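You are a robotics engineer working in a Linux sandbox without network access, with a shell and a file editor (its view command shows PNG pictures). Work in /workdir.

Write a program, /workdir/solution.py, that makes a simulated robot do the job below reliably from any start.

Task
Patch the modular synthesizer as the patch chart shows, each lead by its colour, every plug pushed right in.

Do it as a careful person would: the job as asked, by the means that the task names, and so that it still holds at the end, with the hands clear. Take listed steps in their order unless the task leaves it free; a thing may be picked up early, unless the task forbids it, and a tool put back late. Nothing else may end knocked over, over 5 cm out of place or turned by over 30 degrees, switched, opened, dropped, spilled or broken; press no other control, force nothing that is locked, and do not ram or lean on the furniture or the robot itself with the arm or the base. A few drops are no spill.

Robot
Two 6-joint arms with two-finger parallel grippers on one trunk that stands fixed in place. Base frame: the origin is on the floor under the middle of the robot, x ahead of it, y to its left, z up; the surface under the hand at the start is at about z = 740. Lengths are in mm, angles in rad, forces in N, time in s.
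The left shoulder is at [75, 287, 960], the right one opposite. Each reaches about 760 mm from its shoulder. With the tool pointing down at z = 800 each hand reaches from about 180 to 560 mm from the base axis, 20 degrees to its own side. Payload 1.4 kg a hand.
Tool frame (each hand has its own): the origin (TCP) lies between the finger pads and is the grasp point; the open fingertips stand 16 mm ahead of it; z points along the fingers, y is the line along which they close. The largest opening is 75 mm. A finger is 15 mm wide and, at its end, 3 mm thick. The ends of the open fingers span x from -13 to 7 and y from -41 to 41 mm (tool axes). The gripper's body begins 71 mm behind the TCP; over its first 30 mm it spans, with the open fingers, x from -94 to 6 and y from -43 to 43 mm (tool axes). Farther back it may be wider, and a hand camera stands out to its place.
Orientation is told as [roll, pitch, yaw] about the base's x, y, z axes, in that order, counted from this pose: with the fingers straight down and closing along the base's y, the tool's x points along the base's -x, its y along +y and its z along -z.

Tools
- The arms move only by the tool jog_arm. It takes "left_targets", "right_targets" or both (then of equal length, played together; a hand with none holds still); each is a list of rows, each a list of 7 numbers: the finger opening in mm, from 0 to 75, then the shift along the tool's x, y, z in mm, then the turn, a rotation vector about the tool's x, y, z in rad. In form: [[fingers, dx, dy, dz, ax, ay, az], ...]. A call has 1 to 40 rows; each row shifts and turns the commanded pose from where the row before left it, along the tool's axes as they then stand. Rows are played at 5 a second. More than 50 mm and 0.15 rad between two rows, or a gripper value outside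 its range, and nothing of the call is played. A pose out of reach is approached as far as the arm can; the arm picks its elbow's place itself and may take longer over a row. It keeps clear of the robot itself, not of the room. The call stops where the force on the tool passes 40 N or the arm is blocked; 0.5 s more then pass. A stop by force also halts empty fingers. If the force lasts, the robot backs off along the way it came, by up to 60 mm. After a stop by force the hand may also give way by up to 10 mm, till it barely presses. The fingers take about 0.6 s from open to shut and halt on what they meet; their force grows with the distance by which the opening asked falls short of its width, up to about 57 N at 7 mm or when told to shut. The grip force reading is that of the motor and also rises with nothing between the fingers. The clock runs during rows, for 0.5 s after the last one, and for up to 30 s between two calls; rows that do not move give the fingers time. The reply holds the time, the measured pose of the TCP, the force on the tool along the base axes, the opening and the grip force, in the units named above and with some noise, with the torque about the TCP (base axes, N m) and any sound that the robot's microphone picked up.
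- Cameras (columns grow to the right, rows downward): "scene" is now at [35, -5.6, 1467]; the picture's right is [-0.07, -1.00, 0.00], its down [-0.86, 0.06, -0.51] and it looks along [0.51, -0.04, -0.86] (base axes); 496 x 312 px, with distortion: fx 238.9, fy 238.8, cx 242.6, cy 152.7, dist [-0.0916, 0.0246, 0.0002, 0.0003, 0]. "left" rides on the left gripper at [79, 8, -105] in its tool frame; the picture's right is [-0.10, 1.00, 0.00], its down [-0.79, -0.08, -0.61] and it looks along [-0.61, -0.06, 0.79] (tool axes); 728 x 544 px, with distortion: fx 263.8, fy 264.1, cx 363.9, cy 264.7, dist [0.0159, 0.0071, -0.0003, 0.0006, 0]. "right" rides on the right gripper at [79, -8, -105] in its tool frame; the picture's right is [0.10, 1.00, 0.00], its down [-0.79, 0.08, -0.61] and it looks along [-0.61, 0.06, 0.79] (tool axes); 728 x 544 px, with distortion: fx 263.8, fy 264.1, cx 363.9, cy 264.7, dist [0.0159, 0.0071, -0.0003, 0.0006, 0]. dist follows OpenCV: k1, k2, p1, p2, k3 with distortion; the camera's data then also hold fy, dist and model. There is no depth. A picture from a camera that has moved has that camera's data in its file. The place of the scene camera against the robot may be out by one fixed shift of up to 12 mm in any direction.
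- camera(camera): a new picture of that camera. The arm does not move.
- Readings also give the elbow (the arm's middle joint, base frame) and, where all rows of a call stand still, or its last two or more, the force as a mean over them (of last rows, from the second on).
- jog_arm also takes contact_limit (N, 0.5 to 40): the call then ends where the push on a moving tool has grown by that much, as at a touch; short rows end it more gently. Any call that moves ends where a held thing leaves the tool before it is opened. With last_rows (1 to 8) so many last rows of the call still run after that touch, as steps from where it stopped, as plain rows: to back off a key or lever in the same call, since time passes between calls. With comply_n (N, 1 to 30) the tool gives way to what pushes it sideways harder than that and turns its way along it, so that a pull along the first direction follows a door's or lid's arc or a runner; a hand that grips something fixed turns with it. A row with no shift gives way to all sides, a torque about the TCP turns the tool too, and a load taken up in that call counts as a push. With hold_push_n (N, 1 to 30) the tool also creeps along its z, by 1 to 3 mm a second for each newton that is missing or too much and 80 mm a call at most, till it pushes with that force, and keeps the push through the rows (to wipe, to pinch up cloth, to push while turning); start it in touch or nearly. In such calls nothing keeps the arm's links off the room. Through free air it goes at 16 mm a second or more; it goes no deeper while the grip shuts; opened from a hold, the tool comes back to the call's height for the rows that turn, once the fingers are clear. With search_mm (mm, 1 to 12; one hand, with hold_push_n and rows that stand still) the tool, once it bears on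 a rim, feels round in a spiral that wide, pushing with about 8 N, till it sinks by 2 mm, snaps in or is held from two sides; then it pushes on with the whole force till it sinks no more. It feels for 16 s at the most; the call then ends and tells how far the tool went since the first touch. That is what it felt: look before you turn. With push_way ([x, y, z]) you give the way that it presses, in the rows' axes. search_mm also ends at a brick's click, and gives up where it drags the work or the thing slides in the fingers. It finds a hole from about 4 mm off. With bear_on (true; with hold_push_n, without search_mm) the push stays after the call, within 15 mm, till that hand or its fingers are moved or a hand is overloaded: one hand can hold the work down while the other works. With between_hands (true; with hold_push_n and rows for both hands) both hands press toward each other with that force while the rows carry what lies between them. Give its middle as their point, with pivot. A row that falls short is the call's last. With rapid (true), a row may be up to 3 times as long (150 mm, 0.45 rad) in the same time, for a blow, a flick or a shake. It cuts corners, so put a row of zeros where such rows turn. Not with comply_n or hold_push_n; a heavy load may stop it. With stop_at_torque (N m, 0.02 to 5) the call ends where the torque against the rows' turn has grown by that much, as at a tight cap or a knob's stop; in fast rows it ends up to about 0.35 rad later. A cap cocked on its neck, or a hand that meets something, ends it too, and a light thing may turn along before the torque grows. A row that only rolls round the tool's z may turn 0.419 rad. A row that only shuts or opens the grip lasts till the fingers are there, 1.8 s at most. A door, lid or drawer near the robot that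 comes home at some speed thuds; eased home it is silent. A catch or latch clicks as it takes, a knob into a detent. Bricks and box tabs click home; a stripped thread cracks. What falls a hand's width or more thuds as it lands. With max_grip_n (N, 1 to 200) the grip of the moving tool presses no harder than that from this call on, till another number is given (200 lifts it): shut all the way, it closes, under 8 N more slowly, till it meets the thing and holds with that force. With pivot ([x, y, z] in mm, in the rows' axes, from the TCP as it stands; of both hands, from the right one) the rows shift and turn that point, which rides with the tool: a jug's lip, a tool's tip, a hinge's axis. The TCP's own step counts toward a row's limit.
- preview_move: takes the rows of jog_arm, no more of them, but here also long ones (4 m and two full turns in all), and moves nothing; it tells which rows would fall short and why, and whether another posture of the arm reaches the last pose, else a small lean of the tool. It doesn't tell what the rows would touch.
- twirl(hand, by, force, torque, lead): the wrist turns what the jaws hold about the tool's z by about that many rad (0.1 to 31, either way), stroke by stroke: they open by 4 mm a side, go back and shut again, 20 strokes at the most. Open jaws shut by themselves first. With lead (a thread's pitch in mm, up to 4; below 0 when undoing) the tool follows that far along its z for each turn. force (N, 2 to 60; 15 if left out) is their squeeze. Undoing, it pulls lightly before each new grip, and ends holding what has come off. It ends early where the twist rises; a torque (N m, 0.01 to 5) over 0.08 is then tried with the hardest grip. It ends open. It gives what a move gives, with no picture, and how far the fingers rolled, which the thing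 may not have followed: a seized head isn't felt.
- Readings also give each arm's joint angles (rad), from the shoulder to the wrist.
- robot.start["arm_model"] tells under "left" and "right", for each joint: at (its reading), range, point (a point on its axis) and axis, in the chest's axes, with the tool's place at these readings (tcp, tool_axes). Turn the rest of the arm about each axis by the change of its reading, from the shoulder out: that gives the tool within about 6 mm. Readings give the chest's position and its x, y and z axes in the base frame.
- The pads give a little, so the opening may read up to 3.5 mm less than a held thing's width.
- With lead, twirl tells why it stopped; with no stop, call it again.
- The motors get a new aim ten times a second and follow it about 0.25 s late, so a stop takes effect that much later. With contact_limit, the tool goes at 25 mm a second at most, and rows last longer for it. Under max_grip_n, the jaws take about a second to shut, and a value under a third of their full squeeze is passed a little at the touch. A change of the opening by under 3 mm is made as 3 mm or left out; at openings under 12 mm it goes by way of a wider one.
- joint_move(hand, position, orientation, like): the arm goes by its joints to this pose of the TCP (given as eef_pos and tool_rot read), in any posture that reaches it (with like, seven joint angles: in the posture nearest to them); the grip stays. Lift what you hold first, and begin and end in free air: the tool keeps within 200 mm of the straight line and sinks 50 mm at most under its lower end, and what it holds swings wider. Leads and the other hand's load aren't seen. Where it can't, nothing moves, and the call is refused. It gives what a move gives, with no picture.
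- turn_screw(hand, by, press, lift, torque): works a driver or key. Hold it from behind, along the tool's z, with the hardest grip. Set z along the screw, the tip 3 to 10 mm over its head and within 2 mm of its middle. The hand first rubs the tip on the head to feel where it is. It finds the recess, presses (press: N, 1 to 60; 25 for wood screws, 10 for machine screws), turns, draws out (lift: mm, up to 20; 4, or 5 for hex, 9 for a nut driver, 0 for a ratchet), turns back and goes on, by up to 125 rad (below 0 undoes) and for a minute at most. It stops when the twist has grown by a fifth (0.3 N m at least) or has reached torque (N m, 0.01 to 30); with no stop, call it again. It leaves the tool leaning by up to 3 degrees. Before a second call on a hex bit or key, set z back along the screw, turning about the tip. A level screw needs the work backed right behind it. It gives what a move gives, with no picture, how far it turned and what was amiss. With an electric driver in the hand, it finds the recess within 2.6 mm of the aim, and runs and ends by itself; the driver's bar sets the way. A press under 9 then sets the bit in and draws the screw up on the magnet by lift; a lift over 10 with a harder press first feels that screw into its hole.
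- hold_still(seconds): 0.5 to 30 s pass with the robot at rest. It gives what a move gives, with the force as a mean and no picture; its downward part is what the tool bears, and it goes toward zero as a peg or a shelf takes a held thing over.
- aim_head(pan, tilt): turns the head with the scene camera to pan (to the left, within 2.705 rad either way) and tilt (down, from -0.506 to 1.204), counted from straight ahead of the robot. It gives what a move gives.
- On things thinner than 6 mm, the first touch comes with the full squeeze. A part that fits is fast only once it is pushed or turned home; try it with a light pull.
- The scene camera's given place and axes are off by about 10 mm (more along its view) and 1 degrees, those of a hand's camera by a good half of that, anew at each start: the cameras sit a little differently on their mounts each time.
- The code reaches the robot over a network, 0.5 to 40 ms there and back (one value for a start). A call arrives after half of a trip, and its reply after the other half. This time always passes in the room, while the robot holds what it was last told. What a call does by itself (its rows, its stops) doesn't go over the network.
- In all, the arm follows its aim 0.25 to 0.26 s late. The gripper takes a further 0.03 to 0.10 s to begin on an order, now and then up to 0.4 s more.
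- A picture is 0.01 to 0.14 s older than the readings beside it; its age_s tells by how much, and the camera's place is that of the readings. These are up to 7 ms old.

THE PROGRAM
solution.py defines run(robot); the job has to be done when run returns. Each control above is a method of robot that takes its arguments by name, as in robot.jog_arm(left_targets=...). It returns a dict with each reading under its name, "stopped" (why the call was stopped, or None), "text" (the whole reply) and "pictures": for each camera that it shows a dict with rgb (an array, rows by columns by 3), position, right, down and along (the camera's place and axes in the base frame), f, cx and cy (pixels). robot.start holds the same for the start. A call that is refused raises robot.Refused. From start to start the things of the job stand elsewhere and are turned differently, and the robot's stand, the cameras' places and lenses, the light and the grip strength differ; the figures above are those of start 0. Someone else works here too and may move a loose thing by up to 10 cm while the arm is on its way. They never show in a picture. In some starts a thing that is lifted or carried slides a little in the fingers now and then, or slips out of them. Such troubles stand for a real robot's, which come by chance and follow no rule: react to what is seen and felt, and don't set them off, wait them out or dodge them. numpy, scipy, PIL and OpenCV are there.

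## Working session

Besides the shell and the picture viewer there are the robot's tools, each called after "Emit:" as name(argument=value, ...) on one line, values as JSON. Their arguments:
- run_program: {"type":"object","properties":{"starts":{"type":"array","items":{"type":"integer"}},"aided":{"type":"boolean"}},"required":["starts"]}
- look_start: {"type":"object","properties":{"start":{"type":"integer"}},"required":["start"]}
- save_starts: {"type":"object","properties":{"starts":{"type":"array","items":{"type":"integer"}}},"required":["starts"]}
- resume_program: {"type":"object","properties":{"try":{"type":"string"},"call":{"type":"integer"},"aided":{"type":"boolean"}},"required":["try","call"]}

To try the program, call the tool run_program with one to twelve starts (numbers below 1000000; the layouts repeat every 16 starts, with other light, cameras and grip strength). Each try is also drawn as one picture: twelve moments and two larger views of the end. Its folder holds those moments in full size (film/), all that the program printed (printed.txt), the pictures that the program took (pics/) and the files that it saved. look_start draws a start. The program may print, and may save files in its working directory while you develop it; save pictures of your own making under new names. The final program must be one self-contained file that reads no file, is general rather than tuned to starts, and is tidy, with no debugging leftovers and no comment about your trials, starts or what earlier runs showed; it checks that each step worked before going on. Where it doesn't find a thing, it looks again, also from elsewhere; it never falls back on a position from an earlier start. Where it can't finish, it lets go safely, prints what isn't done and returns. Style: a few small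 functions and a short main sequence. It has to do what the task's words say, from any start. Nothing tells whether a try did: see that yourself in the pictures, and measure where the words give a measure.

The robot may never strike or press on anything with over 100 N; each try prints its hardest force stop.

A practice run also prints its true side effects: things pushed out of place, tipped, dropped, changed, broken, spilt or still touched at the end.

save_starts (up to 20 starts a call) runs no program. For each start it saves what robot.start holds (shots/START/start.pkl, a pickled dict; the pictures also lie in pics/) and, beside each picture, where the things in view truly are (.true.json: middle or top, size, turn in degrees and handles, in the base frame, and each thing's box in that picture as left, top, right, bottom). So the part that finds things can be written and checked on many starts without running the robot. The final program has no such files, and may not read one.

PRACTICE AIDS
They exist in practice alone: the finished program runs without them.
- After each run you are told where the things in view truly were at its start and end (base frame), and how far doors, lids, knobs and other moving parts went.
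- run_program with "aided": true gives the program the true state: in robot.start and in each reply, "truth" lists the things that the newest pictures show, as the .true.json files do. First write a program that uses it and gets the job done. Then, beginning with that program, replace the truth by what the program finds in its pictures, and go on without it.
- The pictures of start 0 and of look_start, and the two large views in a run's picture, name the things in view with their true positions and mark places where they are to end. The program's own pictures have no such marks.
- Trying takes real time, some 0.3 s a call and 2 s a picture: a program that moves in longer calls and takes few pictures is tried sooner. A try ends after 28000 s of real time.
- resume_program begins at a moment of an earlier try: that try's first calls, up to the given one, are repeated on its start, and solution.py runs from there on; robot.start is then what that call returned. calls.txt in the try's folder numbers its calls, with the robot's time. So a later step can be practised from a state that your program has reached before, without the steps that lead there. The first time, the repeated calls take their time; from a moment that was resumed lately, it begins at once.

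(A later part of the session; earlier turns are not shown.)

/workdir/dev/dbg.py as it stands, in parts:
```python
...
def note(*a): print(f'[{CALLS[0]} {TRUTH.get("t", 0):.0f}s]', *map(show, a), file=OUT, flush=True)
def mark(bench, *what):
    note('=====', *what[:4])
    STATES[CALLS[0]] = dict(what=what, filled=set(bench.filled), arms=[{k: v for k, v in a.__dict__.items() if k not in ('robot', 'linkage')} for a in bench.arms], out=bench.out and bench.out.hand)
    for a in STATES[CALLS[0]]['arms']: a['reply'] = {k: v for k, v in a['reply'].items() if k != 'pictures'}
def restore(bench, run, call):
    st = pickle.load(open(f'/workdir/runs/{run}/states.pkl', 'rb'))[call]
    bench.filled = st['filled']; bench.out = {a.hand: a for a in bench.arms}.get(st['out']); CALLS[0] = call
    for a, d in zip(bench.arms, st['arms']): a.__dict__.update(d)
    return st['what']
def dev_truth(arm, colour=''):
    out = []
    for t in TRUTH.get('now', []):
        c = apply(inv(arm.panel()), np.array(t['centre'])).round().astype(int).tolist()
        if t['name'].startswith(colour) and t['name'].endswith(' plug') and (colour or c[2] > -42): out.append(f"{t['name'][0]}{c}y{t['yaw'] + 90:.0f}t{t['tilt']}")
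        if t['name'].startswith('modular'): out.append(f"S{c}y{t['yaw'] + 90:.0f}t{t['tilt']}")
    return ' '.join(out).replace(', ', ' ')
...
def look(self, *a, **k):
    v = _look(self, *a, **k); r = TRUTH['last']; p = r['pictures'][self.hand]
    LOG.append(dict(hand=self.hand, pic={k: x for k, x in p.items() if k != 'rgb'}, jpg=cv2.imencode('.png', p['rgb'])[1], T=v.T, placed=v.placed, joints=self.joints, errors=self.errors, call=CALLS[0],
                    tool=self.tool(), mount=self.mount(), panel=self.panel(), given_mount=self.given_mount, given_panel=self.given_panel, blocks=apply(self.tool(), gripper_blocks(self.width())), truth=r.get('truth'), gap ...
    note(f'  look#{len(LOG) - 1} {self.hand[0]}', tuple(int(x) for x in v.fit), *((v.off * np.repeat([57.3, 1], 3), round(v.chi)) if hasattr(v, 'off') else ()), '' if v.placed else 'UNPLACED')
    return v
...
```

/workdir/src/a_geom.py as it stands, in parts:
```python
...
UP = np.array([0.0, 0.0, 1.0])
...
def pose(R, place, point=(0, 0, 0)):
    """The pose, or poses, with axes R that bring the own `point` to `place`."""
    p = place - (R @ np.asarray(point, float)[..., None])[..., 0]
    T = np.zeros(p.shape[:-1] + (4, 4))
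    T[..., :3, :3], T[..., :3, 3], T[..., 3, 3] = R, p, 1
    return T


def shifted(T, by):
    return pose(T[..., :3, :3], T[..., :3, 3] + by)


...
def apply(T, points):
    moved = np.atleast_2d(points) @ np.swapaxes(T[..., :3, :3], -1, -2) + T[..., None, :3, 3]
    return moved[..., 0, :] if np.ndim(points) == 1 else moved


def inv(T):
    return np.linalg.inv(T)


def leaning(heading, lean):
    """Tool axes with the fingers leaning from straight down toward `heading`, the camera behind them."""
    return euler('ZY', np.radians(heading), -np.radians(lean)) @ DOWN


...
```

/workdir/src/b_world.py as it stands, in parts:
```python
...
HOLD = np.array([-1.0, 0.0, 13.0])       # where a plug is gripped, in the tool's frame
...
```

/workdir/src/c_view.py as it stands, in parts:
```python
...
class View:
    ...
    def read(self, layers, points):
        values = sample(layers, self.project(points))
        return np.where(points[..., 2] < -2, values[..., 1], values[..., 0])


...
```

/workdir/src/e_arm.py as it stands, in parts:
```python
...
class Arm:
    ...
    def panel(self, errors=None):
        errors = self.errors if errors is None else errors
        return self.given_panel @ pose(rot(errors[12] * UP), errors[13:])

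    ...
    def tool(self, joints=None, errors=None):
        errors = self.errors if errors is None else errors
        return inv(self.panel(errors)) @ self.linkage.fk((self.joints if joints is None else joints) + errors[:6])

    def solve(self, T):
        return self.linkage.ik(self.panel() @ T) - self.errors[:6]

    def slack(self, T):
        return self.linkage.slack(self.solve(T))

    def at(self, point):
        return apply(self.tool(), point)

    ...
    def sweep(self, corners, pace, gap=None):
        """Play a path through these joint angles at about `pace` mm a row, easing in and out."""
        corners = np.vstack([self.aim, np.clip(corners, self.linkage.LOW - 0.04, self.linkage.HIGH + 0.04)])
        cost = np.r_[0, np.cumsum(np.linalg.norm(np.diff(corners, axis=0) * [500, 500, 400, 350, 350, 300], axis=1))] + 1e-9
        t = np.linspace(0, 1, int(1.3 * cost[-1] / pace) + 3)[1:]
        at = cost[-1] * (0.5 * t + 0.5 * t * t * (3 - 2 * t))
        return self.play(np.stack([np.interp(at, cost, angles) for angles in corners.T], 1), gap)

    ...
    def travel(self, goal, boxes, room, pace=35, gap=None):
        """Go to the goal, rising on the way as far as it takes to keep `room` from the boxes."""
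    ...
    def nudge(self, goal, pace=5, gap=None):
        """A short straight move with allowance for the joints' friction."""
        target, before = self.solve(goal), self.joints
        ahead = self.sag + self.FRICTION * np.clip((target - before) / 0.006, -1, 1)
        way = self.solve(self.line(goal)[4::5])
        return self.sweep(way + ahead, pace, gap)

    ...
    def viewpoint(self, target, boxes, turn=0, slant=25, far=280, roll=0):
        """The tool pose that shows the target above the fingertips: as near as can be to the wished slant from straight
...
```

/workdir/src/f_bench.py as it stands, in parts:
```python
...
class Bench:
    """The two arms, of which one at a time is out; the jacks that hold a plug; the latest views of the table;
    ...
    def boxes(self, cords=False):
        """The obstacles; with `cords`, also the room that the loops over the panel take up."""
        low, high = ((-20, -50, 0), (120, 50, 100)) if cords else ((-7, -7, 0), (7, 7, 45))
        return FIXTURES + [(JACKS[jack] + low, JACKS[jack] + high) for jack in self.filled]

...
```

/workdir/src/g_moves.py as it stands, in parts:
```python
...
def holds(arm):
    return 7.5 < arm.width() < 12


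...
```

```bash
cd /workdir && cat dev/dbg.py dev/x2.py dev/n.sh dev/logs.py dev/v.py dev/lib.py dev/layouts.py dev/build.sh; ls runs | tail -20
```

```text
# ================= dev only
import pickle, time, sys, os
np.set_printoptions(precision=1, suppress=True, linewidth=170)
LOG, TRUTH, CALLS, STATES = [], {}, [0], {}
def show(x):
    if isinstance(x, Plug): return f'P({x.middle} {np.round(x.axis * 100).astype(int)} {np.round(x.scores * 100).astype(int)})'.replace('  ', ' ')
    return f'{x:.1f}' if isinstance(x, float) else str(x)
OUT = open('notes.txt', 'w')
def note(*a): print(f'[{CALLS[0]} {TRUTH.get("t", 0):.0f}s]', *map(show, a), file=OUT, flush=True)
def mark(bench, *what):
    note('=====', *what[:4])
    STATES[CALLS[0]] = dict(what=what, filled=set(bench.filled), arms=[{k: v for k, v in a.__dict__.items() if k not in ('robot', 'linkage')} for a in bench.arms], out=bench.out and bench.out.hand)
    for a in STATES[CALLS[0]]['arms']: a['reply'] = {k: v for k, v in a['reply'].items() if k != 'pictures'}
def restore(bench, run, call):
    st = pickle.load(open(f'/workdir/runs/{run}/states.pkl', 'rb'))[call]
    bench.filled = st['filled']; bench.out = {a.hand: a for a in bench.arms}.get(st['out']); CALLS[0] = call
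    for a, d in zip(bench.arms, st['arms']): a.__dict__.update(d)
    return st['what']
def dev_truth(arm, colour=''):
    out = []
    for t in TRUTH.get('now', []):
        c = apply(inv(arm.panel()), np.array(t['centre'])).round().astype(int).tolist()
        if t['name'].startswith(colour) and t['name'].endswith(' plug') and (colour or c[2] > -42): out.append(f"{t['name'][0]}{c}y{t['yaw'] + 90:.0f}t{t['tilt']}")
        if t['name'].startswith('modular'): out.append(f"S{c}y{t['yaw'] + 90:.0f}t{t['tilt']}")
    return ' '.join(out).replace(', ', ' ')
def dev_look(arm): arm.look(); note('   truth', dev_truth(arm))
def dev_scene(bench, arm, colour=''):
    bench.robot.camera(camera='scene'); note('   scene', arm.at(HOLD), np.array(arm.reply[arm.hand + '_wrist_force']), dev_truth(arm, colour))
BENCH = []
def mark_push(arm, goal, tip, jack): mark(BENCH[0], 'push', arm.hand, jack, '', goal, tip)
_binit = Bench.__init__
def binit(self, robot): _binit(self, robot); BENCH[:] = [self]
Bench.__init__ = binit
def dev_rel(arm, goal, tip):
    f = unit(goal[:3, 2] * [1, 1, 0]); return np.array([f, np.cross(UP, f), UP]) @ (arm.at(tip) - apply(goal, tip))
class Spy:
    def __init__(s, robot): s.r = robot; s.start = robot.start; s.Refused = robot.Refused
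    def __getattr__(s, name):
        def call(**k):
            r = getattr(s.r, name)(**k); CALLS[0] += 1; TRUTH['last'] = r
            if 'time_s' in r: TRUTH['t'] = r['time_s']
            if r.get('truth'): TRUTH['now'] = r['truth']
            return r
        return call
_look, _play, _init = Arm.look, Arm.play, Arm.__init__
def init(self, robot, hand):
    if 'pictures' not in robot.start or hand not in robot.start['pictures']:
        robot.start = pickle.load(open('/workdir/shots/0/start.pkl', 'rb'))
    _init(self, robot, hand)
def look(self, *a, **k):
    v = _look(self, *a, **k); r = TRUTH['last']; p = r['pictures'][self.hand]
    LOG.append(dict(hand=self.hand, pic={k: x for k, x in p.items() if k != 'rgb'}, jpg=cv2.imencode('.png', p['rgb'])[1], T=v.T, placed=v.placed, joints=self.joints, errors=self.errors, call=CALLS[0],
                    tool=self.tool(), mount=self.mount(), panel=self.panel(), given_mount=self.given_mount, given_panel=self.given_panel, blocks=apply(self.tool(), gripper_blocks(self.width())), truth=r.get('truth'), gap=self.width()))
    note(f'  look#{len(LOG) - 1} {self.hand[0]}', tuple(int(x) for x in v.fit), *((v.off * np.repeat([57.3, 1], 3), round(v.chi)) if hasattr(v, 'off') else ()), '' if v.placed else 'UNPLACED')
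    return v
def play(self, *a, **k):
    ok = _play(self, *a, **k)
    if not ok: note('  STOP', self.hand, [l[:150] for l in self.reply['text'].split('\n') if 'reach' in l or 'stop' in l], self.joints * 100)
    if 'heard' in self.reply['text']: note('  ', [l for l in self.reply['text'].split('\n') if 'heard' in l])
    return ok
Arm.look, Arm.play, Arm.__init__ = look, play, init
_run = run
def run(robot):
    t0 = time.time()
    try: _run(Spy(robot))
    except Exception:
        import traceback; print(''.join(l for l in traceback.format_exc().splitlines(True) if '^' not in l)[-900:])
    finally:
        pickle.dump(LOG, open('log.pkl', 'wb')); pickle.dump(STATES, open('states.pkl', 'wb')); print('real s', round(time.time() - t0), 'cpu', round(time.process_time()))

def pull_test(bench, colour, variant):
    plugs, sights = bench.search(colour, [(-90, -220, 0, 25, 280), (-60, -260, -30, 20, 280)], 2)
    plugs = sorted([p for p in plugs if p.lies()][:2], key=lambda p: p.middle[0])
    plug = plugs[-(variant % 2)]
    cost, arm, plug, angles, direct = choose_grasp(bench, [plug], 0)
    note('variant', variant, cost, plug, angles)
    if not pick(bench, arm, plug, angles, colour, sights): return
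    mark(bench, 'gripped')
    start = arm.tool(); way = unit((plug.middle - [-50, -185, 0]) * [1, 1, 0])
    if variant % 2 == 0: way = unit(way + [-1, 0, 0])
    for k in range(1, 11):
        ok = arm.sweep([arm.solve(shifted(start, 25 * k * way + (20 + 4 * k) * UP))], 12)
        dev_scene(bench, arm, colour)
        if not holds(arm): break


def run(robot):
    bench = Bench(robot)
    bench.calibrate()
    mark(bench, 'calibrated')
    x, y = bench.arms[1].panel()[:2, 3]
    variant = int(robot.start['pictures']['scene']['f'] * 100) % 2
    for (sx, sy), colour in {(494, -38): 'red', (539, 2): 'pink', (525, -19): 'red', (525, 36): 'blue', (541, 29): 'red'}.items():
        if np.hypot(x - sx, y - sy) < 9:
            return pull_test(bench, colour, variant)
    for colour in ('red', 'yellow'):
        for jack in CHART[colour]:
            if not fill(bench, colour, jack) or TRUTH['t'] > 400: return
    mark(bench, 'end')
#!/bin/bash
# usage: n.sh run [from_call to_call]
awk -v a=${2:-0} -v b=${3:-99999} '{c=substr($1,2)+0} c>=a && c<=b' /workdir/runs/$1/notes.txt | grep -v 'look#.*[0-9] *$' | grep -v 'found$' | sed 's/  */ /g; s/\[ /[/g; s/ \]/]/g' | cut -c1-${W:-170}
def load(run):
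    L=pickle.load(open(f'/workdir/runs/{run}/log.pkl','rb'))
    return L
def view_of(e):
    p=dict(e['pic']); p['rgb']=cv2.imdecode(e['jpg'],-1)
    v=View(p,e['T']); b=e['blocks']; v.free*=cv2.erode(v.cover(b[:10]),None); v.rgb=v.image.clip(0,255).astype(np.uint8); return v
def save(name,rgb): cv2.imwrite('/workdir/v/'+name,np.ascontiguousarray(rgb[...,::-1]))
def closeup(e,centre,plugs=(),size=120,k=4,gain=1.3):
    v=view_of(e); c=v.project(np.array(centre,float)); x0,y0=(c-size/2).round().astype(int)
    pad=cv2.copyMakeBorder(v.rgb,300,300,300,300,0); x0,y0=np.clip([x0,y0],-300,[728+300-size,544+300-size])
    im=cv2.resize(cv2.convertScaleAbs(pad[y0+300:y0+300+size,x0+300:x0+300+size],alpha=gain),None,fx=k,fy=k,interpolation=cv2.INTER_CUBIC)
    px=lambda p:((v.project(p)-[x0,y0]+0.5)*k).astype(np.int32)
    for p,col in zip(plugs,[(0,255,0),(0,255,255),(255,255,255)]*3):
        F=plug_frame(p.axis); a=np.linspace(0,6.28,20); ring=np.c_[np.cos(a),np.sin(a),0*a]@F.T
        for r,s0,s1 in((5.5,-13,13),(1.75,13,27)):
            cv2.polylines(im,[cv2.convexHull(px(np.vstack([p.along(s0)+r*ring,p.along(s1)+r*ring])))],True,col,1)
    for j in JACKS: cv2.drawMarker(im,tuple(int(x) for x in px(j)),(255,255,0),0,5)
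    return im
def sheet(name,ims,cols):
    ims=list(ims)+[np.zeros_like(ims[0])]*(-len(ims)%cols)
    save(name,np.vstack([np.hstack(ims[i:i+cols]) for i in range(0,len(ims),cols)]))
def mapup(e,centre,colour,size=120,k=4):
    v=view_of(e); c=v.project(np.array(centre,float)); x0,y0=(c-size/2).round().astype(int)
    f=v.free.copy(); v.free[:]=1; m=((colour_map(v,colour)[...,0]+1)*127).astype(np.uint8)
    im=np.dstack([m,m,np.maximum(m,((1-f)*120).astype(np.uint8))]); pad=cv2.copyMakeBorder(im,300,300,300,300,0)
    return cv2.resize(pad[y0+300:y0+300+size,x0+300:x0+300+size],None,fx=k,fy=k,interpolation=cv2.INTER_NEAREST)
# usage: v.py run x y z size k idx...
exec(open('/workdir/dev/lib.py').read()); exec(open('/workdir/dev/logs.py').read())
a=sys.argv; L=load(a[1]); c=[float(x) for x in a[2:5]]; size,k=int(a[5]),int(a[6])
ims=[]
for i in a[7:]:
    im=closeup(L[int(i)],c,[],size,k,1.2)[::-1,::-1].copy(); cv2.putText(im,i,(4,16),0,0.6,(255,255,0),2); ims.append(im)
sheet('a.png',ims,min(len(ims),1500//(size*k)))
import glob,pickle,sys,time,os,json
sys.path.insert(0,'/workdir/dev')
for f in sorted(glob.glob('/workdir/src/[a-y]_*.py')): exec(compile(open(f).read(),f,'exec'))
from mont import mont
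np.set_printoptions(precision=2,suppress=True,linewidth=170)
PANELS=pickle.load(open('/workdir/dev/panels.pkl','rb'))
def true_plugs(s):
    out={}
    st,r,p=pickle.load(open(glob.glob(f'/workdir/runs/01[45]_start{s}/log.pkl')[0],'rb'))
    for t in st['truth']+p['truth']:
        if t['name'].endswith(' plug'):
            h=np.radians(t['yaw']+90); a=np.array([np.cos(h),np.sin(h),0]); c=np.array(t['centre'])+2*a; c[2]=745.5
            L=out.setdefault(t['name'].split()[0],[])
            if all(np.linalg.norm(c-x[0])>5 for x in L): L.append((c,a))
    if s==15: out['blue']=[(np.array([690,-185,745.5]),np.array([0,-1.,0]))]
    for k,L in out.items():
        if len(L)==1: c,a=L[0]; L.append((c+42*np.cross(a,UP),a))
    return out
#!/bin/bash
cd /workdir; cat src/[a-y]_*.py "$@" > solution.py
018_start1
019_start1
020_start1
021_start1
022_start1
022_start2
022_start3
023_start0
023_start1
023_start11
023_start2
023_start8
023_start9
024_start0
024_start11
024_start2
024_start20
024_start4
024_start5
024_start8
```

```bash
cd /workdir && for s in 4 20 5; do echo == $s; W=200 dev/n.sh 024_start$s | tail -40; done
```

```text
== 4
[29 72s] ===== calibrated
[33 78s] found P([-105.6 -247.7 -39.8] [-55 -84 -1] [87 92]) P([-70.2 -271.4 -42.9] [-48 -86 -17] [80 87])
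[33 78s] variant 0 15.3 P([-105.6 -247.7 -39.8] [-55 -84 -1] [87 92]) [105. 0. 0.]
[35 83s] look#14 r (33, 41, 1) UNPLACED
[35 83s] close P([-106.1 -247.9 -42.4] [-53 -85 0] [22 21 68])
[39 92s] down P([-1.2 -0.7 9.7] [97 0 -26] [22 21 68])
[40 94s] gap 9.4
[40 94s] ===== gripped
[42 97s] scene [-126.7 -255. -24.9] [1. 0.8 -0.9] p[-69 -283 -46]y239t90 p[-121 -257 -26]y239t90
[44 99s] scene [-152.2 -265.4 -20.9] [1.7 0.9 0.] p[-75 -302 -46]y250t90 p[-146 -267 -22]y238t91
[46 101s] scene [-174.3 -276.3 -16.5] [1.9 0.9 -0.7] p[-72 -303 -46]y245t90 p[-168 -278 -17]y238t91
[48 103s] scene [-196. -286. -11.7] [2. 0.7 0.3] p[-42 -308 -46]y254t90 p[-190 -288 -12]y238t90
[50 106s] scene [-212.4 -294.5 -6.1] [2.4 1. -1.] p[16 -293 -46]y-81t90 p[-207 -296 -7]y239t89
[52 108s] scene [-229.2 -305.4 -0.6] [2.6 0.5 -1.7] p[46 -249 -46]y-49t91 p[-223 -306 -1]y239t89
[54 110s] scene [-247.6 -314.1 4.5] [3.7 1. -0.4] p[33 -237 -46]y-45t91 p[-240 -314 4]y239t87
[56 112s] scene [-259.3 -322.3 11.6] [5.5 3.1 -2.2] p[16 -238 -46]y-54t91 p[-250 -322 12]y239t85
[58 115s] scene [-266. -330.4 18.5] [7.2 4.3 -2.6] p[0 -240 -46]y-66t92 p[-257 -330 19]y240t83
[60 118s] scene [-272.7 -337.1 27.1] [11.7 9. -7.3] p[-21 -241 -46]y-82t91 p[-262 -336 28]y241t79
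== 20
[29 68s] ===== calibrated
[33 75s] found P([-105.4 -247.9 -40.5] [-55 -84 -2] [87 94]) P([-70.1 -271.6 -43.] [-53 -84 -6] [81 90])
[33 75s] variant 0 15.3 P([-105.4 -247.9 -40.5] [-55 -84 -2] [87 94]) [105. 0. 0.]
[35 80s] close P([-104.6 -248.1 -43.7] [-56 -83 -2] [26 27 70])
[38 88s] down P([-2. -1.1 9.3] [97 0 -25] [26 27 70])
[39 89s] gap 9.4
[39 89s] ===== gripped
[41 92s] scene [-123. -255.2 -25.9] [0.5 -0.3 -1.4] p[-69 -279 -46]y237t90 p[-119 -255 -26]y235t90
[43 94s] scene [-150.9 -266.9 -21.8] [1.1 1.1 -0.1] p[-77 -303 -46]y248t90 p[-147 -267 -21]y235t90
[45 96s] scene [-172.4 -277. -17.3] [0.5 0.6 -1.2] p[-78 -308 -46]y247t90 p[-168 -276 -16]y235t90
[47 98s] scene [-194. -287.9 -13.6] [1.5 0.1 0.2] p[-58 -309 -46]y246t90 p[-190 -287 -13]y235t90
[49 100s] scene [-204.8 -294.1 -5.4] [3. 0.8 -1.3] p[-9 -306 -46]y265t90 p[-200 -292 -4]y236t88
[51 102s] scene [-228.2 -305. -1.9] [2.6 1.4 -1.4] p[49 -243 -46]y-43t91 p[-223 -303 -1]y236t87
[53 105s] scene [-246.3 -316.2 3.7] [2.5 0.7 -1.6] p[32 -233 -46]y-45t91 p[-240 -314 5]y236t87
[55 107s] scene [-257.7 -324.3 9.5] [4.6 1.7 -0.2] p[15 -235 -46]y-53t91 p[-250 -322 11]y236t85
[57 110s] scene [-278.4 -336.2 14.5] [5.9 3.3 -1.5] p[-18 -240 -45]y105t99 p[-270 -334 16]y236t84
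[59 112s] scene [-281.2 -341.2 23.9] [10.9 7.1 -4.6] p[-25 -241 -44]y102t101 p[-272 -338 26]y237t80
== 5
[29 66s] ===== calibrated
[33 72s] found P([-84.4 -258.7 -44.4] [-6 -100 0] [89 94]) P([-42.7 -261.1 -44.2] [-6 -100 0] [90 90])
[33 72s] variant 0 11.9 P([-84.4 -258.7 -44.4] [-6 -100 0] [89 94]) [60. 8. 20.]
[35 81s] close P([-84.7 -259. -44.4] [-7 -100 0] [26 28 89])
[40 92s] down P([1. -0.1 16.2] [81 35 47] [26 28 89])
[41 94s] gap 9.9
[41 94s] ===== gripped
[43 96s] scene [-107. -271.2 -26.1] [0.1 1.1 -0.3] r[-49 -265 -43]y266t90 r[-113 -278 -25]y-75t91
[45 99s] scene [-127.8 -284.2 -20.4] [0.5 0.4 -0.9] r[-34 -264 -43]y-85t90 r[-133 -291 -20]y-75t91
[47 101s] scene [-149.5 -298. -16.2] [0.9 0.9 -1.5] r[-29 -263 -43]y-82t90 r[-154 -305 -15]y-75t91
[49 103s] scene [-169.9 -311. -11.4] [0.7 1.2 -1.7] r[-22 -261 -43]y-77t90 r[-175 -318 -10]y-75t91
[51 105s] scene [-190.4 -324.3 -5.9] [1.5 1.5 -1.7] r[-19 -259 -43]y-76t90 r[-195 -332 -5]y-75t92
[53 107s] scene [-207.4 -336.5 -1.6] [1.1 1. -1.2] r[-17 -257 -43]y-75t91 r[-212 -344 -1]y-75t92
[55 109s] scene [-216.4 -343. 3.7] [2.4 2.9 -2.5] r[-2 -244 -43]y-60t91 r[-220 -350 4]y-75t90
[57 112s] scene [-215.7 -347.3 14.2] [4.4 3.6 -1.6] r[0 -239 -43]y-55t91 r[-219 -354 14]y-74t89
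[59 114s] scene [-201.3 -352.8 36.1] [3.1 3. -2.5] r[0 -239 -43]y-55t91 r[-205 -359 36]y-73t89
[61 117s] scene [-188. -356.7 60.9] [5.5 6.3 -5.8] r[-3 -239 -43]y-56t91 r[-191 -362 60]y-72t90
```

```bash
cd /workdir && for s in 0 11; do echo == $s; W=190 dev/n.sh 024_start$s | grep -v 'drag\|landed' | head -90; done; ls runs/024_start4 runs/024_start4/film
```

```text
== 0
[29 67s] ===== calibrated
[29 67s] ===== red 0
[31 70s] found P([-109.7 -193.5 -44.5] [27 -96 0] [56])
[33 74s] found P([-142.4 -227.8 -44.5] [27 -96 0] [0 93]) P([-102.2 -216. -44.5] [27 -96 0] [10 87])
[33 74s] grasp 3.4 right P([-142.4 -227.8 -44.5] [27 -96 0] [0 93]) [60. 0. 0.] True
[35 80s] close P([-142.8 -228.5 -44.4] [27 -96 0] [0 27 91])
[38 88s] down P([1.3 0.4 13.4] [87 0 49] [0 27 91])
[39 90s] gap 9.6
[43 103s] scene [-137.9 -229.7 178.7] [0.8 0.9 0.] r[-92 -206 -23]y-4t5 r[-154 -230 177]y184t1
[45 109s] scene [-168.5 173.3 226.3] [-0.9 -2.2 -0.8] r[-145 159 11]y32t18 r[-181 171 220]y230t8
[48 116s] held P([3. 1. 14.3] [87 -1 49] [78]) strain 0.0
[54 125s] ===== push right 0 
[55 131s] ['heard: snap']
[55 131s] push 0 [1.5 1.2 -15.6] [0.1 -0.1 0.]
[58 138s] seated? 0 [-0.5 0.5 0.5] [0.8]
[58 138s] ===== red 5
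[64 156s] found P([-114.3 189. -41.1] [-87 -49 0] [88 92])
[64 156s] grasp 16.3 left P([-114.3 189. -41.1] [-87 -49 0] [88 92]) [120. 0. 0.] False
[66 161s] close P([-113.1 188.9 -43.3] [-86 -50 -7] [26 26 64])
[70 171s] down P([-0.2 -0.3 11.6] [86 0 -50] [26 26 64])
[71 173s] gap 9.6
[72 176s] rest 7.2 P([-150. 220. -44.5] [-87 -50 0] []) True 3.4
[78 200s] look#20 l (19, 19, 1) UNPLACED
[78 200s] truth r[-38 180 8]y224t0
[79 202s] regrip gap 9.6
[84 220s] held P([-1.6 -2.6 12.4] [87 -1 50] [78]) strain 0.0
[89 229s] ===== push left 5 
[90 235s] ['heard: snap']
[90 235s] push 0 [-1.2 -1.2 -13.7] [-0.3 -0.5 -0.3]
[93 243s] seated? 5 [-0.1 -0.2 0.4] [0.9]
[93 243s] ===== yellow 1
[98 258s] found P([-213.4 190.7 -44.5] [-48 88 0] [0 94])
[98 258s] grasp 8.2 left P([-213.4 190.7 -44.5] [-48 88 0] [0 94]) [60. 0. 0.] True
[101 270s] look#25 l (16, 28, 2) UNPLACED
[101 270s] close P([-215.6 188.7 -42.6] [-50 86 0] [0 18 88])
[104 277s] down P([1.8 -1. 15.4] [87 0 49] [0 18 88])
[105 279s] gap 9.6
[109 294s] scene [-184.2 172.4 160.3] [0.3 -1.1 1.5] r[1 81 9]y253t0 r[-38 180 9]y224t0 y[-228 117 -32]y268t37 y[-184 171 154]y146t5
[111 295s] scene [-170.5 144.9 198.5] [-0.8 0.9 -2.5] r[1 81 9]y253t0 r[-38 180 9]y224t0 y[-228 117 -32]y268t37 y[-169 144 192]y143t3 S[3 0 -22]y-1t0
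[114 306s] held P([2.3 -3.1 14.8] [86 -1 50] [75]) strain 0.5
[121 320s] ===== push left 1 
[122 326s] ['heard: snap']
[122 326s] push 0 [-0.8 -1. -13.8] [-0.4 -0.6 -0.3]
[125 333s] seated? 1 [-0.1 -0.4 0.4] [0.8]
[125 333s] ===== yellow 8
[134 356s] found P([-200.3 126. -38.6] [-95 11 -29] [2 51 7 73])
[137 366s] found P([-200.6 126.2 -38.9] [-95 11 -28] [51 7 78 37]) P([-81.9 124. 0.6] [98 6 17] [23 35 47 54])
[139 373s] found P([-4.5 100.8 24.2] [62 -32 72] [51 10 29 58]) P([-83.1 123.9 0.7] [98 7 17] [38 51 57 0])
[139 373s] grasp 10.1 right P([-83.1 123.9 0.7] [98 7 17] [38 51 57 0]) [60. 0. -20.] True
[142 390s] close P([-81.7 125.3 0.] [99 11 7] [11 13 12 0 23])
[142 390s] ===== yellow 8
[146 400s] found P([-201.9 126.2 -41.3] [-90 15 -41] [56 75])
[148 403s] found P([-201.7 126.4 -41.1] [-97 5 -23] [54 77 64])
[148 403s] grasp 10.4 right P([-201.7 126.4 -41.1] [-97 5 -23] [54 77 64]) [60. 0. -20.] True
[150 410s] look#38 r (22, 23, 2) UNPLACED
[150 410s] close P([-202.7 129.3 -44.5] [-99 7 -16] [13 20 16 66])
[154 420s] down P([3.2 -0.2 17.2] [81 -35 47] [13 20 16 66])
[155 422s] gap 2.9
[157 428s] ===== yellow 8
[158 432s] ['heard: thud']
[165 444s] look#42 r (133, 181, 5) [1.6 -0.5 0.2 1.7 4.2 1.3] 73 UNPLACED
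[166 452s] ['heard: thud, thud, thud']
[168 456s] look#43 l (11, 121, 0) UNPLACED
[170 462s] look#44 l (0, 160, 0) UNPLACED
[170 462s] ===== yellow 8
[172 468s] look#45 l (12, 174, 0) UNPLACED
[174 472s] look#46 l (0, 182, 0) UNPLACED
[176 474s] look#47 l (8, 171, 0) UNPLACED
[179 485s] look#48 r (3, 128, 0) UNPLACED
[182 494s] look#49 l (12, 121, 0) UNPLACED
[184 498s] look#50 l (0, 160, 0) UNPLACED
== 11
[29 68s] ===== calibrated
[29 68s] ===== red 0
[31 71s] found P([-44.4 304.3 -44.5] [-98 -21 0] [54])
[33 74s] found P([-85.1 -291.4 -44.5] [71 -70 0] [0 90]) P([-50.7 -271.1 -44.5] [72 -69 0] [0 88])
[33 74s] grasp 5.8 right P([-85.1 -291.4 -44.5] [71 -70 0] [0 90]) [60. 0. -20.] True
[35 83s] look#14 r (32, 43, 1) UNPLACED
[35 83s] close P([-87.1 -294. -40.7] [69 -72 -1] [0 10 90])
[39 93s] down P([1.4 -0.9 10.8] [81 -34 47] [0 10 90])
[40 94s] gap 9.9
[44 108s] scene [-83.4 -292.8 173.8] [1. 0.2 0.2] r[-22 -266 -30]y38t36 r[-74 -286 169]y185t4
[46 115s] scene [-168.2 176.3 231.] [0.5 0. -0.3] r[-149 203 -1]y86t12 r[-160 182 223]y246t6
[49 122s] held P([1.6 1.2 15.2] [87 -1 50] [74]) strain 0.0
[57 134s] ===== push right 0 
[58 140s] ['heard: snap']
[58 140s] push 0 [2.1 0.9 -14.2] [-0.6 -0.3 0.6]
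[61 147s] seated? 0 [-0.4 0.3 0.5] [0.8]
[61 147s] ===== red 5
[67 165s] found P([-84.3 166.7 -42.3] [-40 -91 -10] [78 84])
[67 165s] grasp 24.9 left P([-84.3 166.7 -42.3] [-40 -91 -10] [78 84]) [120. 24. 0.] False
[69 173s] close P([-80.7 173.6 -43.9] [-13 -82 -56] [11 12 63])
[74 199s] STOP left ['stops so far: 1', 'stopped in row 11 (left hand): the arm was blocked (hand on something outside); the commanded pose is now the measured one'] [-79.4 97.6 146.6 107.4 
[75 206s] down P([7.4 -6.2 42.8] [86 -29 -43] [11 12 63])
[76 208s] gap 0.0
[78 216s] ===== red 5
[82 224s] found P([-85. 167.2 -40.6] [-41 -91 -9] [79 85])
[82 224s] grasp 23.2 left P([-85. 167.2 -40.6] [-41 -91 -9] [79 85]) [120. 24. 0.] False
[84 232s] look#22 l (33, 76, 0) UNPLACED
[84 232s] close P([-85.4 167.5 -40.3] [-36 -91 -19] [23 25 52])
[89 246s] down P([-4.5 -3.5 20.9] [87 -3 -49] [23 25 52])
[90 248s] gap 9.3
[91 251s] rest 8.1 P([-165. 160. -44.5] [-50 -87 0] []) True 3.4
[97 272s] look#23 l (20, 20, 2) UNPLACED
[97 272s] truth r[-38 177 10]y236t1
[98 274s] regrip gap 0.0
[100 280s] ===== red 5
[104 289s] found P([-124.1 182. -41.6] [-88 -48 0] [86 93])
[104 289s] grasp 16.3 left P([-124.1 182. -41.6] [-88 -48 0] [86 93]) [120. 0. 0.] False
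[106 295s] close P([-124. 182. -44.] [-87 -49 -7] [23 26 69])
[110 306s] down P([-1.8 -1.5 13.3] [87 0 -50] [23 26 69])
[111 307s] gap 9.6
[112 310s] rest 7.7 P([-150. 200. -44.5] [-71 -71 0] []) True 3.4
[118 332s] look#27 l (26, 26, 2) UNPLACED
[118 332s] truth r[-38 177 11]y236t1
[119 334s] regrip gap 0.0
[121 340s] ===== red 5
[125 348s] found P([-90.6 200.9 -37.7] [-94 -35 -3] [68 87])
[125 348s] grasp 17.6 left P([-90.6 200.9 -37.7] [-94 -35 -3] [68 87]) [132. 0. 0.] False
[127 354s] close P([-89.3 201.1 -41.2] [-85 -39 -36] [21 26 58])
[130 370s] STOP left ['stops so far: 2, the hardest at 42 N', 'stopped in row 8 (left hand): the force on the tool passed its limit at 42 N (the readings are from after the stop); the comman
[132 377s] STOP left ['stops so far: 3, the hardest at 42 N', 'stopped in row 6 (left hand): the force on the tool passed its limit at 41 N (the readings are from after the stop); the comman
[132 377s] down P([3. 16.3 36.6] [77 -14 -62] [21 26 58])
[133 378s] gap 0.0
runs/024_start4:
calls.txt
film
film.png
log.pkl
notes.txt
pics
printed.txt
solution.py
states.pkl

runs/024_start4/film:
00_0s.png
01_10s.png
02_34s.png
03_46s.png
04_59s.png
05_78s.png
06_89s.png
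07_99s.png
08_103s.png
09_108s.png
10_115s.png
11_118s.png
```

View /workdir/start0/pics/000_scene.png

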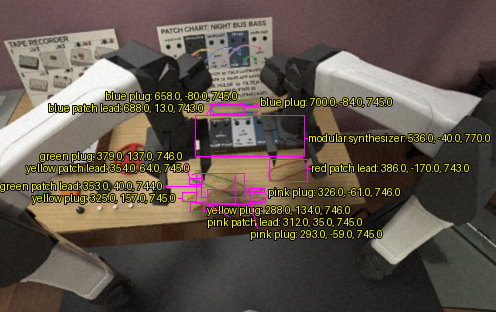

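```bash
cd /workdir && W=200 dev/n.sh 024_start2 | grep -v 'drag\|landed' | head -24; echo; W=150 dev/n.sh 024_start8 | grep 'push\|seated\|STOP\|regrip\|scene' | head -30; ls runs/023_start9/film runs/023_start9/pics | head -30
```

```text
[29 66s] ===== calibrated
[29 66s] ===== red 0
[31 70s] found P([-87.1 -204.6 -44.5] [41 -91 1] [68]) P([-23.1 304. -44.5] [-100 0 0] [54]) P([-5.3 -256.5 -44.5] [-61 79 0] [54])
[31 70s] grasp 11.9 right P([-87.1 -204.6 -44.5] [41 -91 1] [68]) [60. 0. 20.] True
[33 76s] close P([-86.2 -204.6 -44.5] [44 -90 0] [20 21])
[33 76s] ===== red 0
[35 81s] found P([-81.7 -213.3 -44.5] [41 -91 0] [66]) P([-8.6 -250.5 -44.5] [-54 84 0] [56]) P([-23.8 304.5 -44.5] [-100 7 0] [55])
[35 81s] grasp 9.9 right P([-8.6 -250.5 -44.5] [-54 84 0] [56]) [60. 0. -20.] True
[37 87s] look#15 r (17, 17, 2) UNPLACED
[37 87s] close P([-7.8 -256.8 -43.] [47 -88 -2] [14 88])
[37 87s] ===== red 0
[39 92s] found P([-87.5 -204. -44.6] [43 -90 0] [69]) P([-30.4 304.9 -44.5] [-98 19 0] [62]) P([-7.5 -250.8 -44.5] [-64 77 2] [54])
[39 92s] grasp 11.1 right P([-87.5 -204. -44.6] [43 -90 0] [69]) [60. 8. 0.] True
[41 98s] close P([-86.9 -203.9 -44.5] [44 -90 0] [20 22])
[41 98s] ===== red 0
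[43 102s] found P([-8.5 -250.5 -44.5] [-54 84 0] [55]) P([-26.4 305.2 -44.5] [-99 11 0] [52])
[45 105s] found P([-43.7 -273.9 -44.5] [48 -88 0] [1 86]) P([-6.6 -254.4 -44.5] [57 -81 -13] [51 80])
[45 105s] grasp 17.7 right P([-43.7 -273.9 -44.5] [48 -88 0] [1 86]) [105. 0. -20.] False
[47 112s] close P([-44.1 -274.6 -44.5] [47 -88 0] [0 25 76])
[50 118s] down P([-0.9 -1.1 10.6] [91 -34 -24] [0 25 76])
[51 120s] gap 9.6
[55 134s] scene [-91.2 -261.2 151.1] [1.4 2.5 -9.2] r[-93 -262 147]y187t53
[56 141s] STOP right ['stops so far: 1', 'stopped in row 31 (right hand): the arm was blocked; the commanded pose is now the measured one'] [97.1 19. 206.4 20.3 168.5 -4.2]

[41 98s] scene [-96.8 -190. 210.4] [1.4 1.2 0.7] r[-91 -183 203]y199t6 r[-102 -131 12]y167t5
[43 103s] scene [-166.5 176.1 231.3] [-1.9 -1.7 -1.2] r[-164 180 222]y240t9 r[-189 170 21]y210t15
[52 120s] ===== push right 0 
[53 126s] push 0 [1.2 1.4 -13.5] [-0.1 -0.2 -0.]
[56 133s] seated? 0 [-0.3 0.3 0.6] [0.8]
[79 195s] ===== push left 5 
[80 201s] push 0 [1.1 -2.2 -13.7] [-0.4 -0.3 -0.6]
[83 207s] seated? 5 [-0.1 -0.2 0.4] [0.9]
[102 263s] scene [-167.4 228.5 155.7] [0.6 -0.5 0.] r[-33 180 8]y230t0 r[6 80 8]y96t0 y[-198 154 -30]y222t25 y[-162 226 150]y163t5
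[104 265s] scene [-169.2 145.2 189.5] [-1.1 0.6 -1.5] r[-33 180 8]y230t0 r[6 80 8]y96t0 y[-187 130 -17]y210t18 y[-163 145 182]y151t2 S[8 0 -23]y-4t0
[113 287s] ===== push left 1 
[114 293s] push 0 [0.3 -0.5 -13.6] [-0. -0.2 -0.7]
[117 299s] seated? 1 [-0. -0.4 2.6] [0.8]
[128 328s] scene [-108.8 113.3 226.2] [1.3 -0.8 -0.3] r[-33 180 8]y230t0 r[6 80 8]y96t0 y[-114 115 224]y185t19 y[-32 140 8]y174t0 S[8 0 -23]y-4t0
[130 330s] scene [-161.9 136.7 204.3] [2.4 -0.6 0.8] r[-33 180 8]y230t0 r[6 80 8]y96t0 y[-166 140 203]y185t22 y[-32 140 8]y174t0 S[8 0 -23]y-4t0
[137 357s] regrip gap 0.0
[155 410s] scene [-127.2 198.3 225.3] [0.3 -0.6 0.3] r[-32 180 8]y230t0 r[6 80 8]y97t0 y[-121 195 215]y261t5 y[-32 140 8]y173t0
[157 412s] scene [-161.1 140. 203.4] [1.5 -1.6 0.2] r[-32 180 8]y230t0 r[6 80 8]y97t0 y[-154 139 193]y251t2 y[-32 140 8]y173t0 S[8 0 -23]y-4t0
[165 438s] STOP left ['stops so far: 1', 'stopped in row 3 (left hand): the arm was blocked; the commanded pose is now the measured one'] [-44.1 42.5 
[166 441s] STOP left ['stops so far: 2', 'stopped in row 6 (left hand): the arm was blocked; the commanded pose is now the measured one'] [-44.1 42.6 
[167 443s] STOP left ['stops so far: 3', 'stopped in row 6 (left hand): the arm was blocked; the commanded pose is now the measured one'] [-43.3 45.2 
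[167 443s] ===== push left 1 
[168 448s] STOP left ['stops so far: 4', 'stopped in row 24 (left hand): the arm was blocked (hand on something outside); the commanded pose is now th
[168 448s] push 0 [18.9 1.5 2.5] [-0.7 -5.1 -0.1]
[175 468s] STOP left ['stops so far: 5', 'stopped in row 3 (left hand): the arm was blocked (hand on something outside); the commanded pose is now the
[176 469s] ===== push left 1 
[177 474s] STOP left ['stops so far: 6', 'stopped in row 22 (left hand): the arm was blocked (hand on something outside); the commanded pose is now th
[177 474s] push 0 [2.7 -2.5 2.9] [-1. -6.6 0.4]
[184 492s] STOP left ['stops so far: 7', 'stopped in row 3 (left hand): the arm was blocked (hand on something outside); the commanded pose is now the
[185 494s] ===== push left 1 
runs/023_start9/film:
00_0s.png
01_24s.png
02_43s.png
03_66s.png
04_94s.png
05_119s.png
06_160s.png
07_196s.png
08_253s.png
09_316s.png
10_375s.png
11_449s.png

runs/023_start9/pics:
000_left.json
000_left.png
000_right.json
000_right.png
000_scene.json
000_scene.png
005_scene.json
005_scene.png
008_left.json
008_left.png
010_left.json
010_left.png
013_left.json
013_left.png
015_left.json
```

View /workdir/runs/023_start9/film.png

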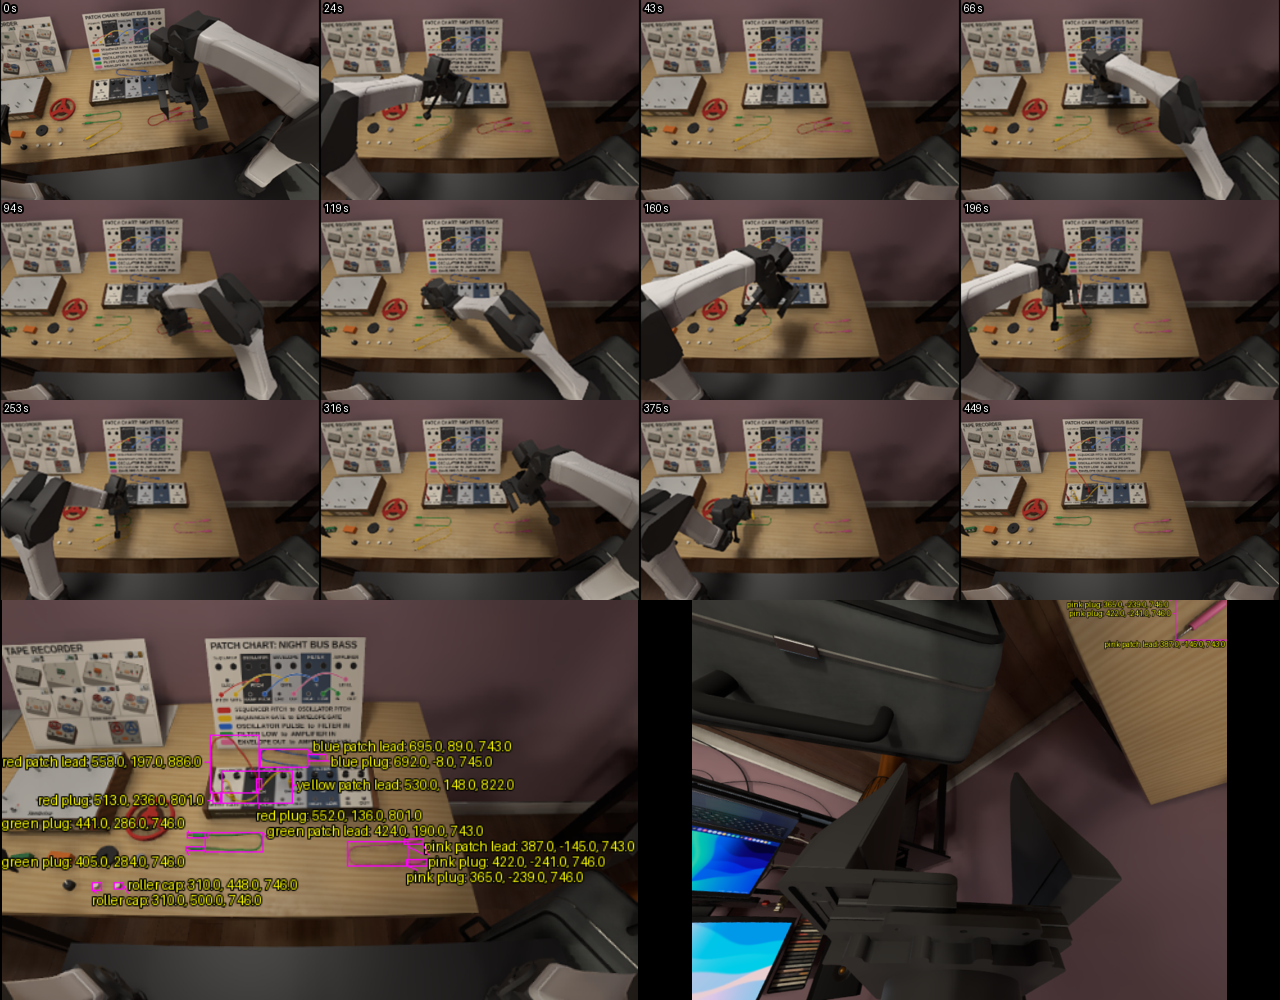

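```bash
cd /workdir
mkdir -p dev/old && cp src/*.py dev/old/
cat > dev/x2.py <<'E'

def run(robot):
    bench = Bench(robot)
    t = robot.start['time_s']
    name, call, colour = ('024_start4', 40, 'pink') if t < 94.0 and abs(robot.start['right_finger_gap'] - 9.4) < 0.25 else ('024_start5', 41, 'red')
    restore(bench, name, call)
    left, arm = bench.arms
    note(name, t, arm.at(HOLD))
    arm.nudge(shifted(arm.tool(), 60 * UP), 12)
    left.travel(left.viewpoint(np.array([-70., -110, 0]), bench.boxes(), 20, 50, 380), bench.boxes(), 40, 60, 75)
    foot = apply(inv(arm.panel()), arm.linkage.foot)
    place = np.array([-85., -185, 130]); way = place - foot
    for lean in (15, 25, 35, 45):
        R = leaning(np.degrees(np.arctan2(way[1], way[0])), lean)
        if arm.slack(pose(R, place + 170 * UP, HOLD)) > 0: break
    note('lean', lean)
    arm.travel(pose(R, place, HOLD), bench.boxes(), 30, 20)
    mark(bench, 'up')
    for k in range(12):
        arm.sweep([arm.solve(pose(R, place + (30 + 14 * k) * UP, HOLD))], 8)
        if k % 2 == 0 or k > 4: left.look()
        note('   ', arm.at(HOLD), np.array(arm.reply['right_wrist_force']), dev_truth(arm, colour))
        if not holds(arm): break
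E
dev/build.sh dev/x2.py dev/dbg.py; grep -n '^ *4[01] ' runs/024_start4/calls.txt runs/024_start5/calls.txt | cut -c1-120
```

```text
runs/024_start4/calls.txt:40:40 94.1 s jog_arm
runs/024_start4/calls.txt:41:41 96.7 s jog_arm
runs/024_start5/calls.txt:40:40 91.9 s jog_arm
runs/024_start5/calls.txt:41:41 93.8 s jog_arm
```

Emit:
resume_program(try="024_start4", call=40, aided=true)

```text
start 4: the program ran to its end; ended at 141 s after 26 calls; force stops 0; side effects: sy pink lead b is still touched; picture: runs/025_start4/film.png
truly, at the start (base frame, mm): red patch lead middle [412.0, 19.0, 743.0]; red plug middle [405.0, -77.0, 745.0], turned 163.0 degrees; red plug middle [365.0, -65.0, 745.0], turned 164.0 degrees; yellow patch lead middle [339.0, 203.0, 743.0]; yellow plug middle [352.0, 299.0, 745.0], turned -20.0 degrees; yellow plug middle [391.0, 284.0, 745.0], turned -20.0 degrees; blue patch lead middle [698.0, -86.0, 743.0]; blue plug middle [683.0, -184.0, 745.0], turned 155.0 degrees; green patch lead middle [376.0, 103.0, 743.0]; green plug middle [381.0, 200.0, 745.0], turned -15.0 degrees; green plug middle [421.0, 189.0, 745.0], turned -15.0 degrees; pink patch lead middle [505.0, -181.0, 743.0]; pink plug middle [469.0, -271.0, 745.0], turned 146.0 degrees; pink plug middle [434.0, -248.0, 745.0], turned 146.0 degrees; roller cap middle [310.0, 346.0, 746.0], turned -90.0 degrees; modular synthesizer middle [539.0, 2.0, 770.0], turned -90.0 degrees
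truly, at the end (base frame, mm): red patch lead middle [412.0, 19.0, 743.0]; red plug middle [405.0, -77.0, 745.0], turned 163.0 degrees; red plug middle [365.0, -65.0, 745.0], turned 164.0 degrees; yellow patch lead middle [339.0, 203.0, 743.0]; yellow plug middle [352.0, 299.0, 745.0], turned -20.0 degrees; yellow plug middle [391.0, 284.0, 745.0], turned -20.0 degrees; blue patch lead middle [698.0, -86.0, 743.0]; blue plug middle [683.0, -184.0, 745.0], turned 155.0 degrees; blue plug middle [645.0, -166.0, 745.0], turned 155.0 degrees; green patch lead middle [376.0, 103.0, 743.0]; green plug middle [381.0, 200.0, 745.0], turned -15.0 degrees; green plug middle [421.0, 189.0, 745.0], turned -15.0 degrees; pink patch lead middle [387.0, -458.0, 900.0]; pink plug middle [391.0, -457.0, 729.0], turned -87.0 degrees; pink plug middle [351.0, -438.0, 1039.0], turned 57.0 degrees; modular synthesizer middle [504.0, -41.0, 770.0], turned -93.0 degrees
real s 55 cpu 3
```

```bash
cd /workdir && W=200 dev/n.sh 025_start4; grep -c . runs/025_start4/calls.txt
```

```text
[41 0s] 024_start5 0.0 [-85.1 -258.9 -44.]
[43 103s] lean 35
[45 114s] ===== up
[47 117s] look#0 l (67, 132, 3) UNPLACED
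[47 117s] [-140.7 -307.3 118.3] [1.4 5.1 -4.9] r[-125 -60 -44]y253t90 r[-165 -48 -44]y254t90 S[9 19 -19]y0t0
[48 119s] [-148.3 -310.6 123.5] [3.4 8.4 -9.5] r[-125 -60 -44]y253t90 r[-165 -48 -44]y254t90 S[9 19 -19]y0t0
[50 121s] look#1 l (64, 130, 4) UNPLACED
[50 121s] [-156. -313.9 126.2] [4.7 11.5 -13.1] r[-125 -60 -44]y253t90 r[-165 -48 -44]y254t90 S[5 20 -19]y-1t0
[51 123s] [-163.5 -321.8 131.1] [4.9 10.3 -12.8] r[-125 -60 -44]y253t90 r[-165 -48 -44]y254t90 S[-7 11 -18]y-3t0
[53 124s] look#2 l (18, 135, 0) UNPLACED
[53 124s] [-155.4 -350.1 159.2] [1. 4.3 -5.7] r[-125 -60 -44]y253t90 r[-165 -48 -44]y254t90 S[-10 -21 -16]y1t1
[55 126s] look#3 l (20, 135, 0) UNPLACED
[55 126s] [-160.5 -352.4 165.3] [2.6 7.9 -9.7] r[-125 -60 -44]y253t90 r[-165 -48 -44]y254t90 S[-11 -21 -16]y0t1
[57 129s] look#4 l (19, 135, 0) UNPLACED
[57 129s] [-162.1 -367.9 180.] [2. 4.4 -6.] r[-125 -60 -44]y253t90 r[-165 -48 -44]y254t90 S[-12 -21 -16]y0t1
[59 131s] look#5 l (30, 135, 0) UNPLACED
[59 131s] [-172. -369.7 185.6] [2.9 10.1 -13.] r[-125 -60 -44]y253t90 r[-165 -48 -44]y254t90 S[-17 -20 -15]y-1t1
[61 133s] look#6 l (84, 135, 5) [1.8 -3.3 2.4 10. 7.9 0.4] 446 UNPLACED
[61 133s] [-175.7 -384. 195.4] [0.6 1.6 -2.9] r[-125 -60 -44]y253t90 r[-165 -48 -44]y254t90 S[-26 -23 -16]y-3t1
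[63 136s] look#7 l (130, 135, 4) [1.3 -3.4 3. 11.2 7.7 2.] 514 UNPLACED
[63 136s] [-163.8 -414.1 225.6] [0.2 0.1 -0.7] r[-125 -60 -44]y253t90 r[-165 -48 -44]y254t90 S[-26 -24 -19]y-3t0
[65 138s] look#8 l (130, 135, 4) [1.3 -3.4 3. 11.2 7.7 2.] 513 UNPLACED
[65 138s] [-169.2 -423.1 241.3] [0.1 1.1 -1.1] r[-125 -60 -44]y253t90 r[-165 -48 -44]y254t90 S[-26 -24 -19]y-3t0
[67 140s] look#9 l (130, 135, 4) [1.3 -3.4 3. 11.2 7.6 2.] 511 UNPLACED
[67 140s] [-174.4 -432.8 250.9] [0.5 1.4 -0.5] r[-125 -60 -44]y253t90 r[-165 -48 -44]y254t90 S[-26 -24 -19]y-3t0
66
```

```bash
cd /workdir && python3 - <<'E'
s=open('dev/x2.py').read()
a=s.index("    t = robot.start"); b=s.index("    restore(")
s=s[:a]+"    name, call, colour = '024_start4', 40, 'pink'; t = 0\n"+s[b:]
open('dev/x2.py','w').write(s)
E
dev/build.sh dev/x2.py dev/dbg.py
```

```text
(no output)
```

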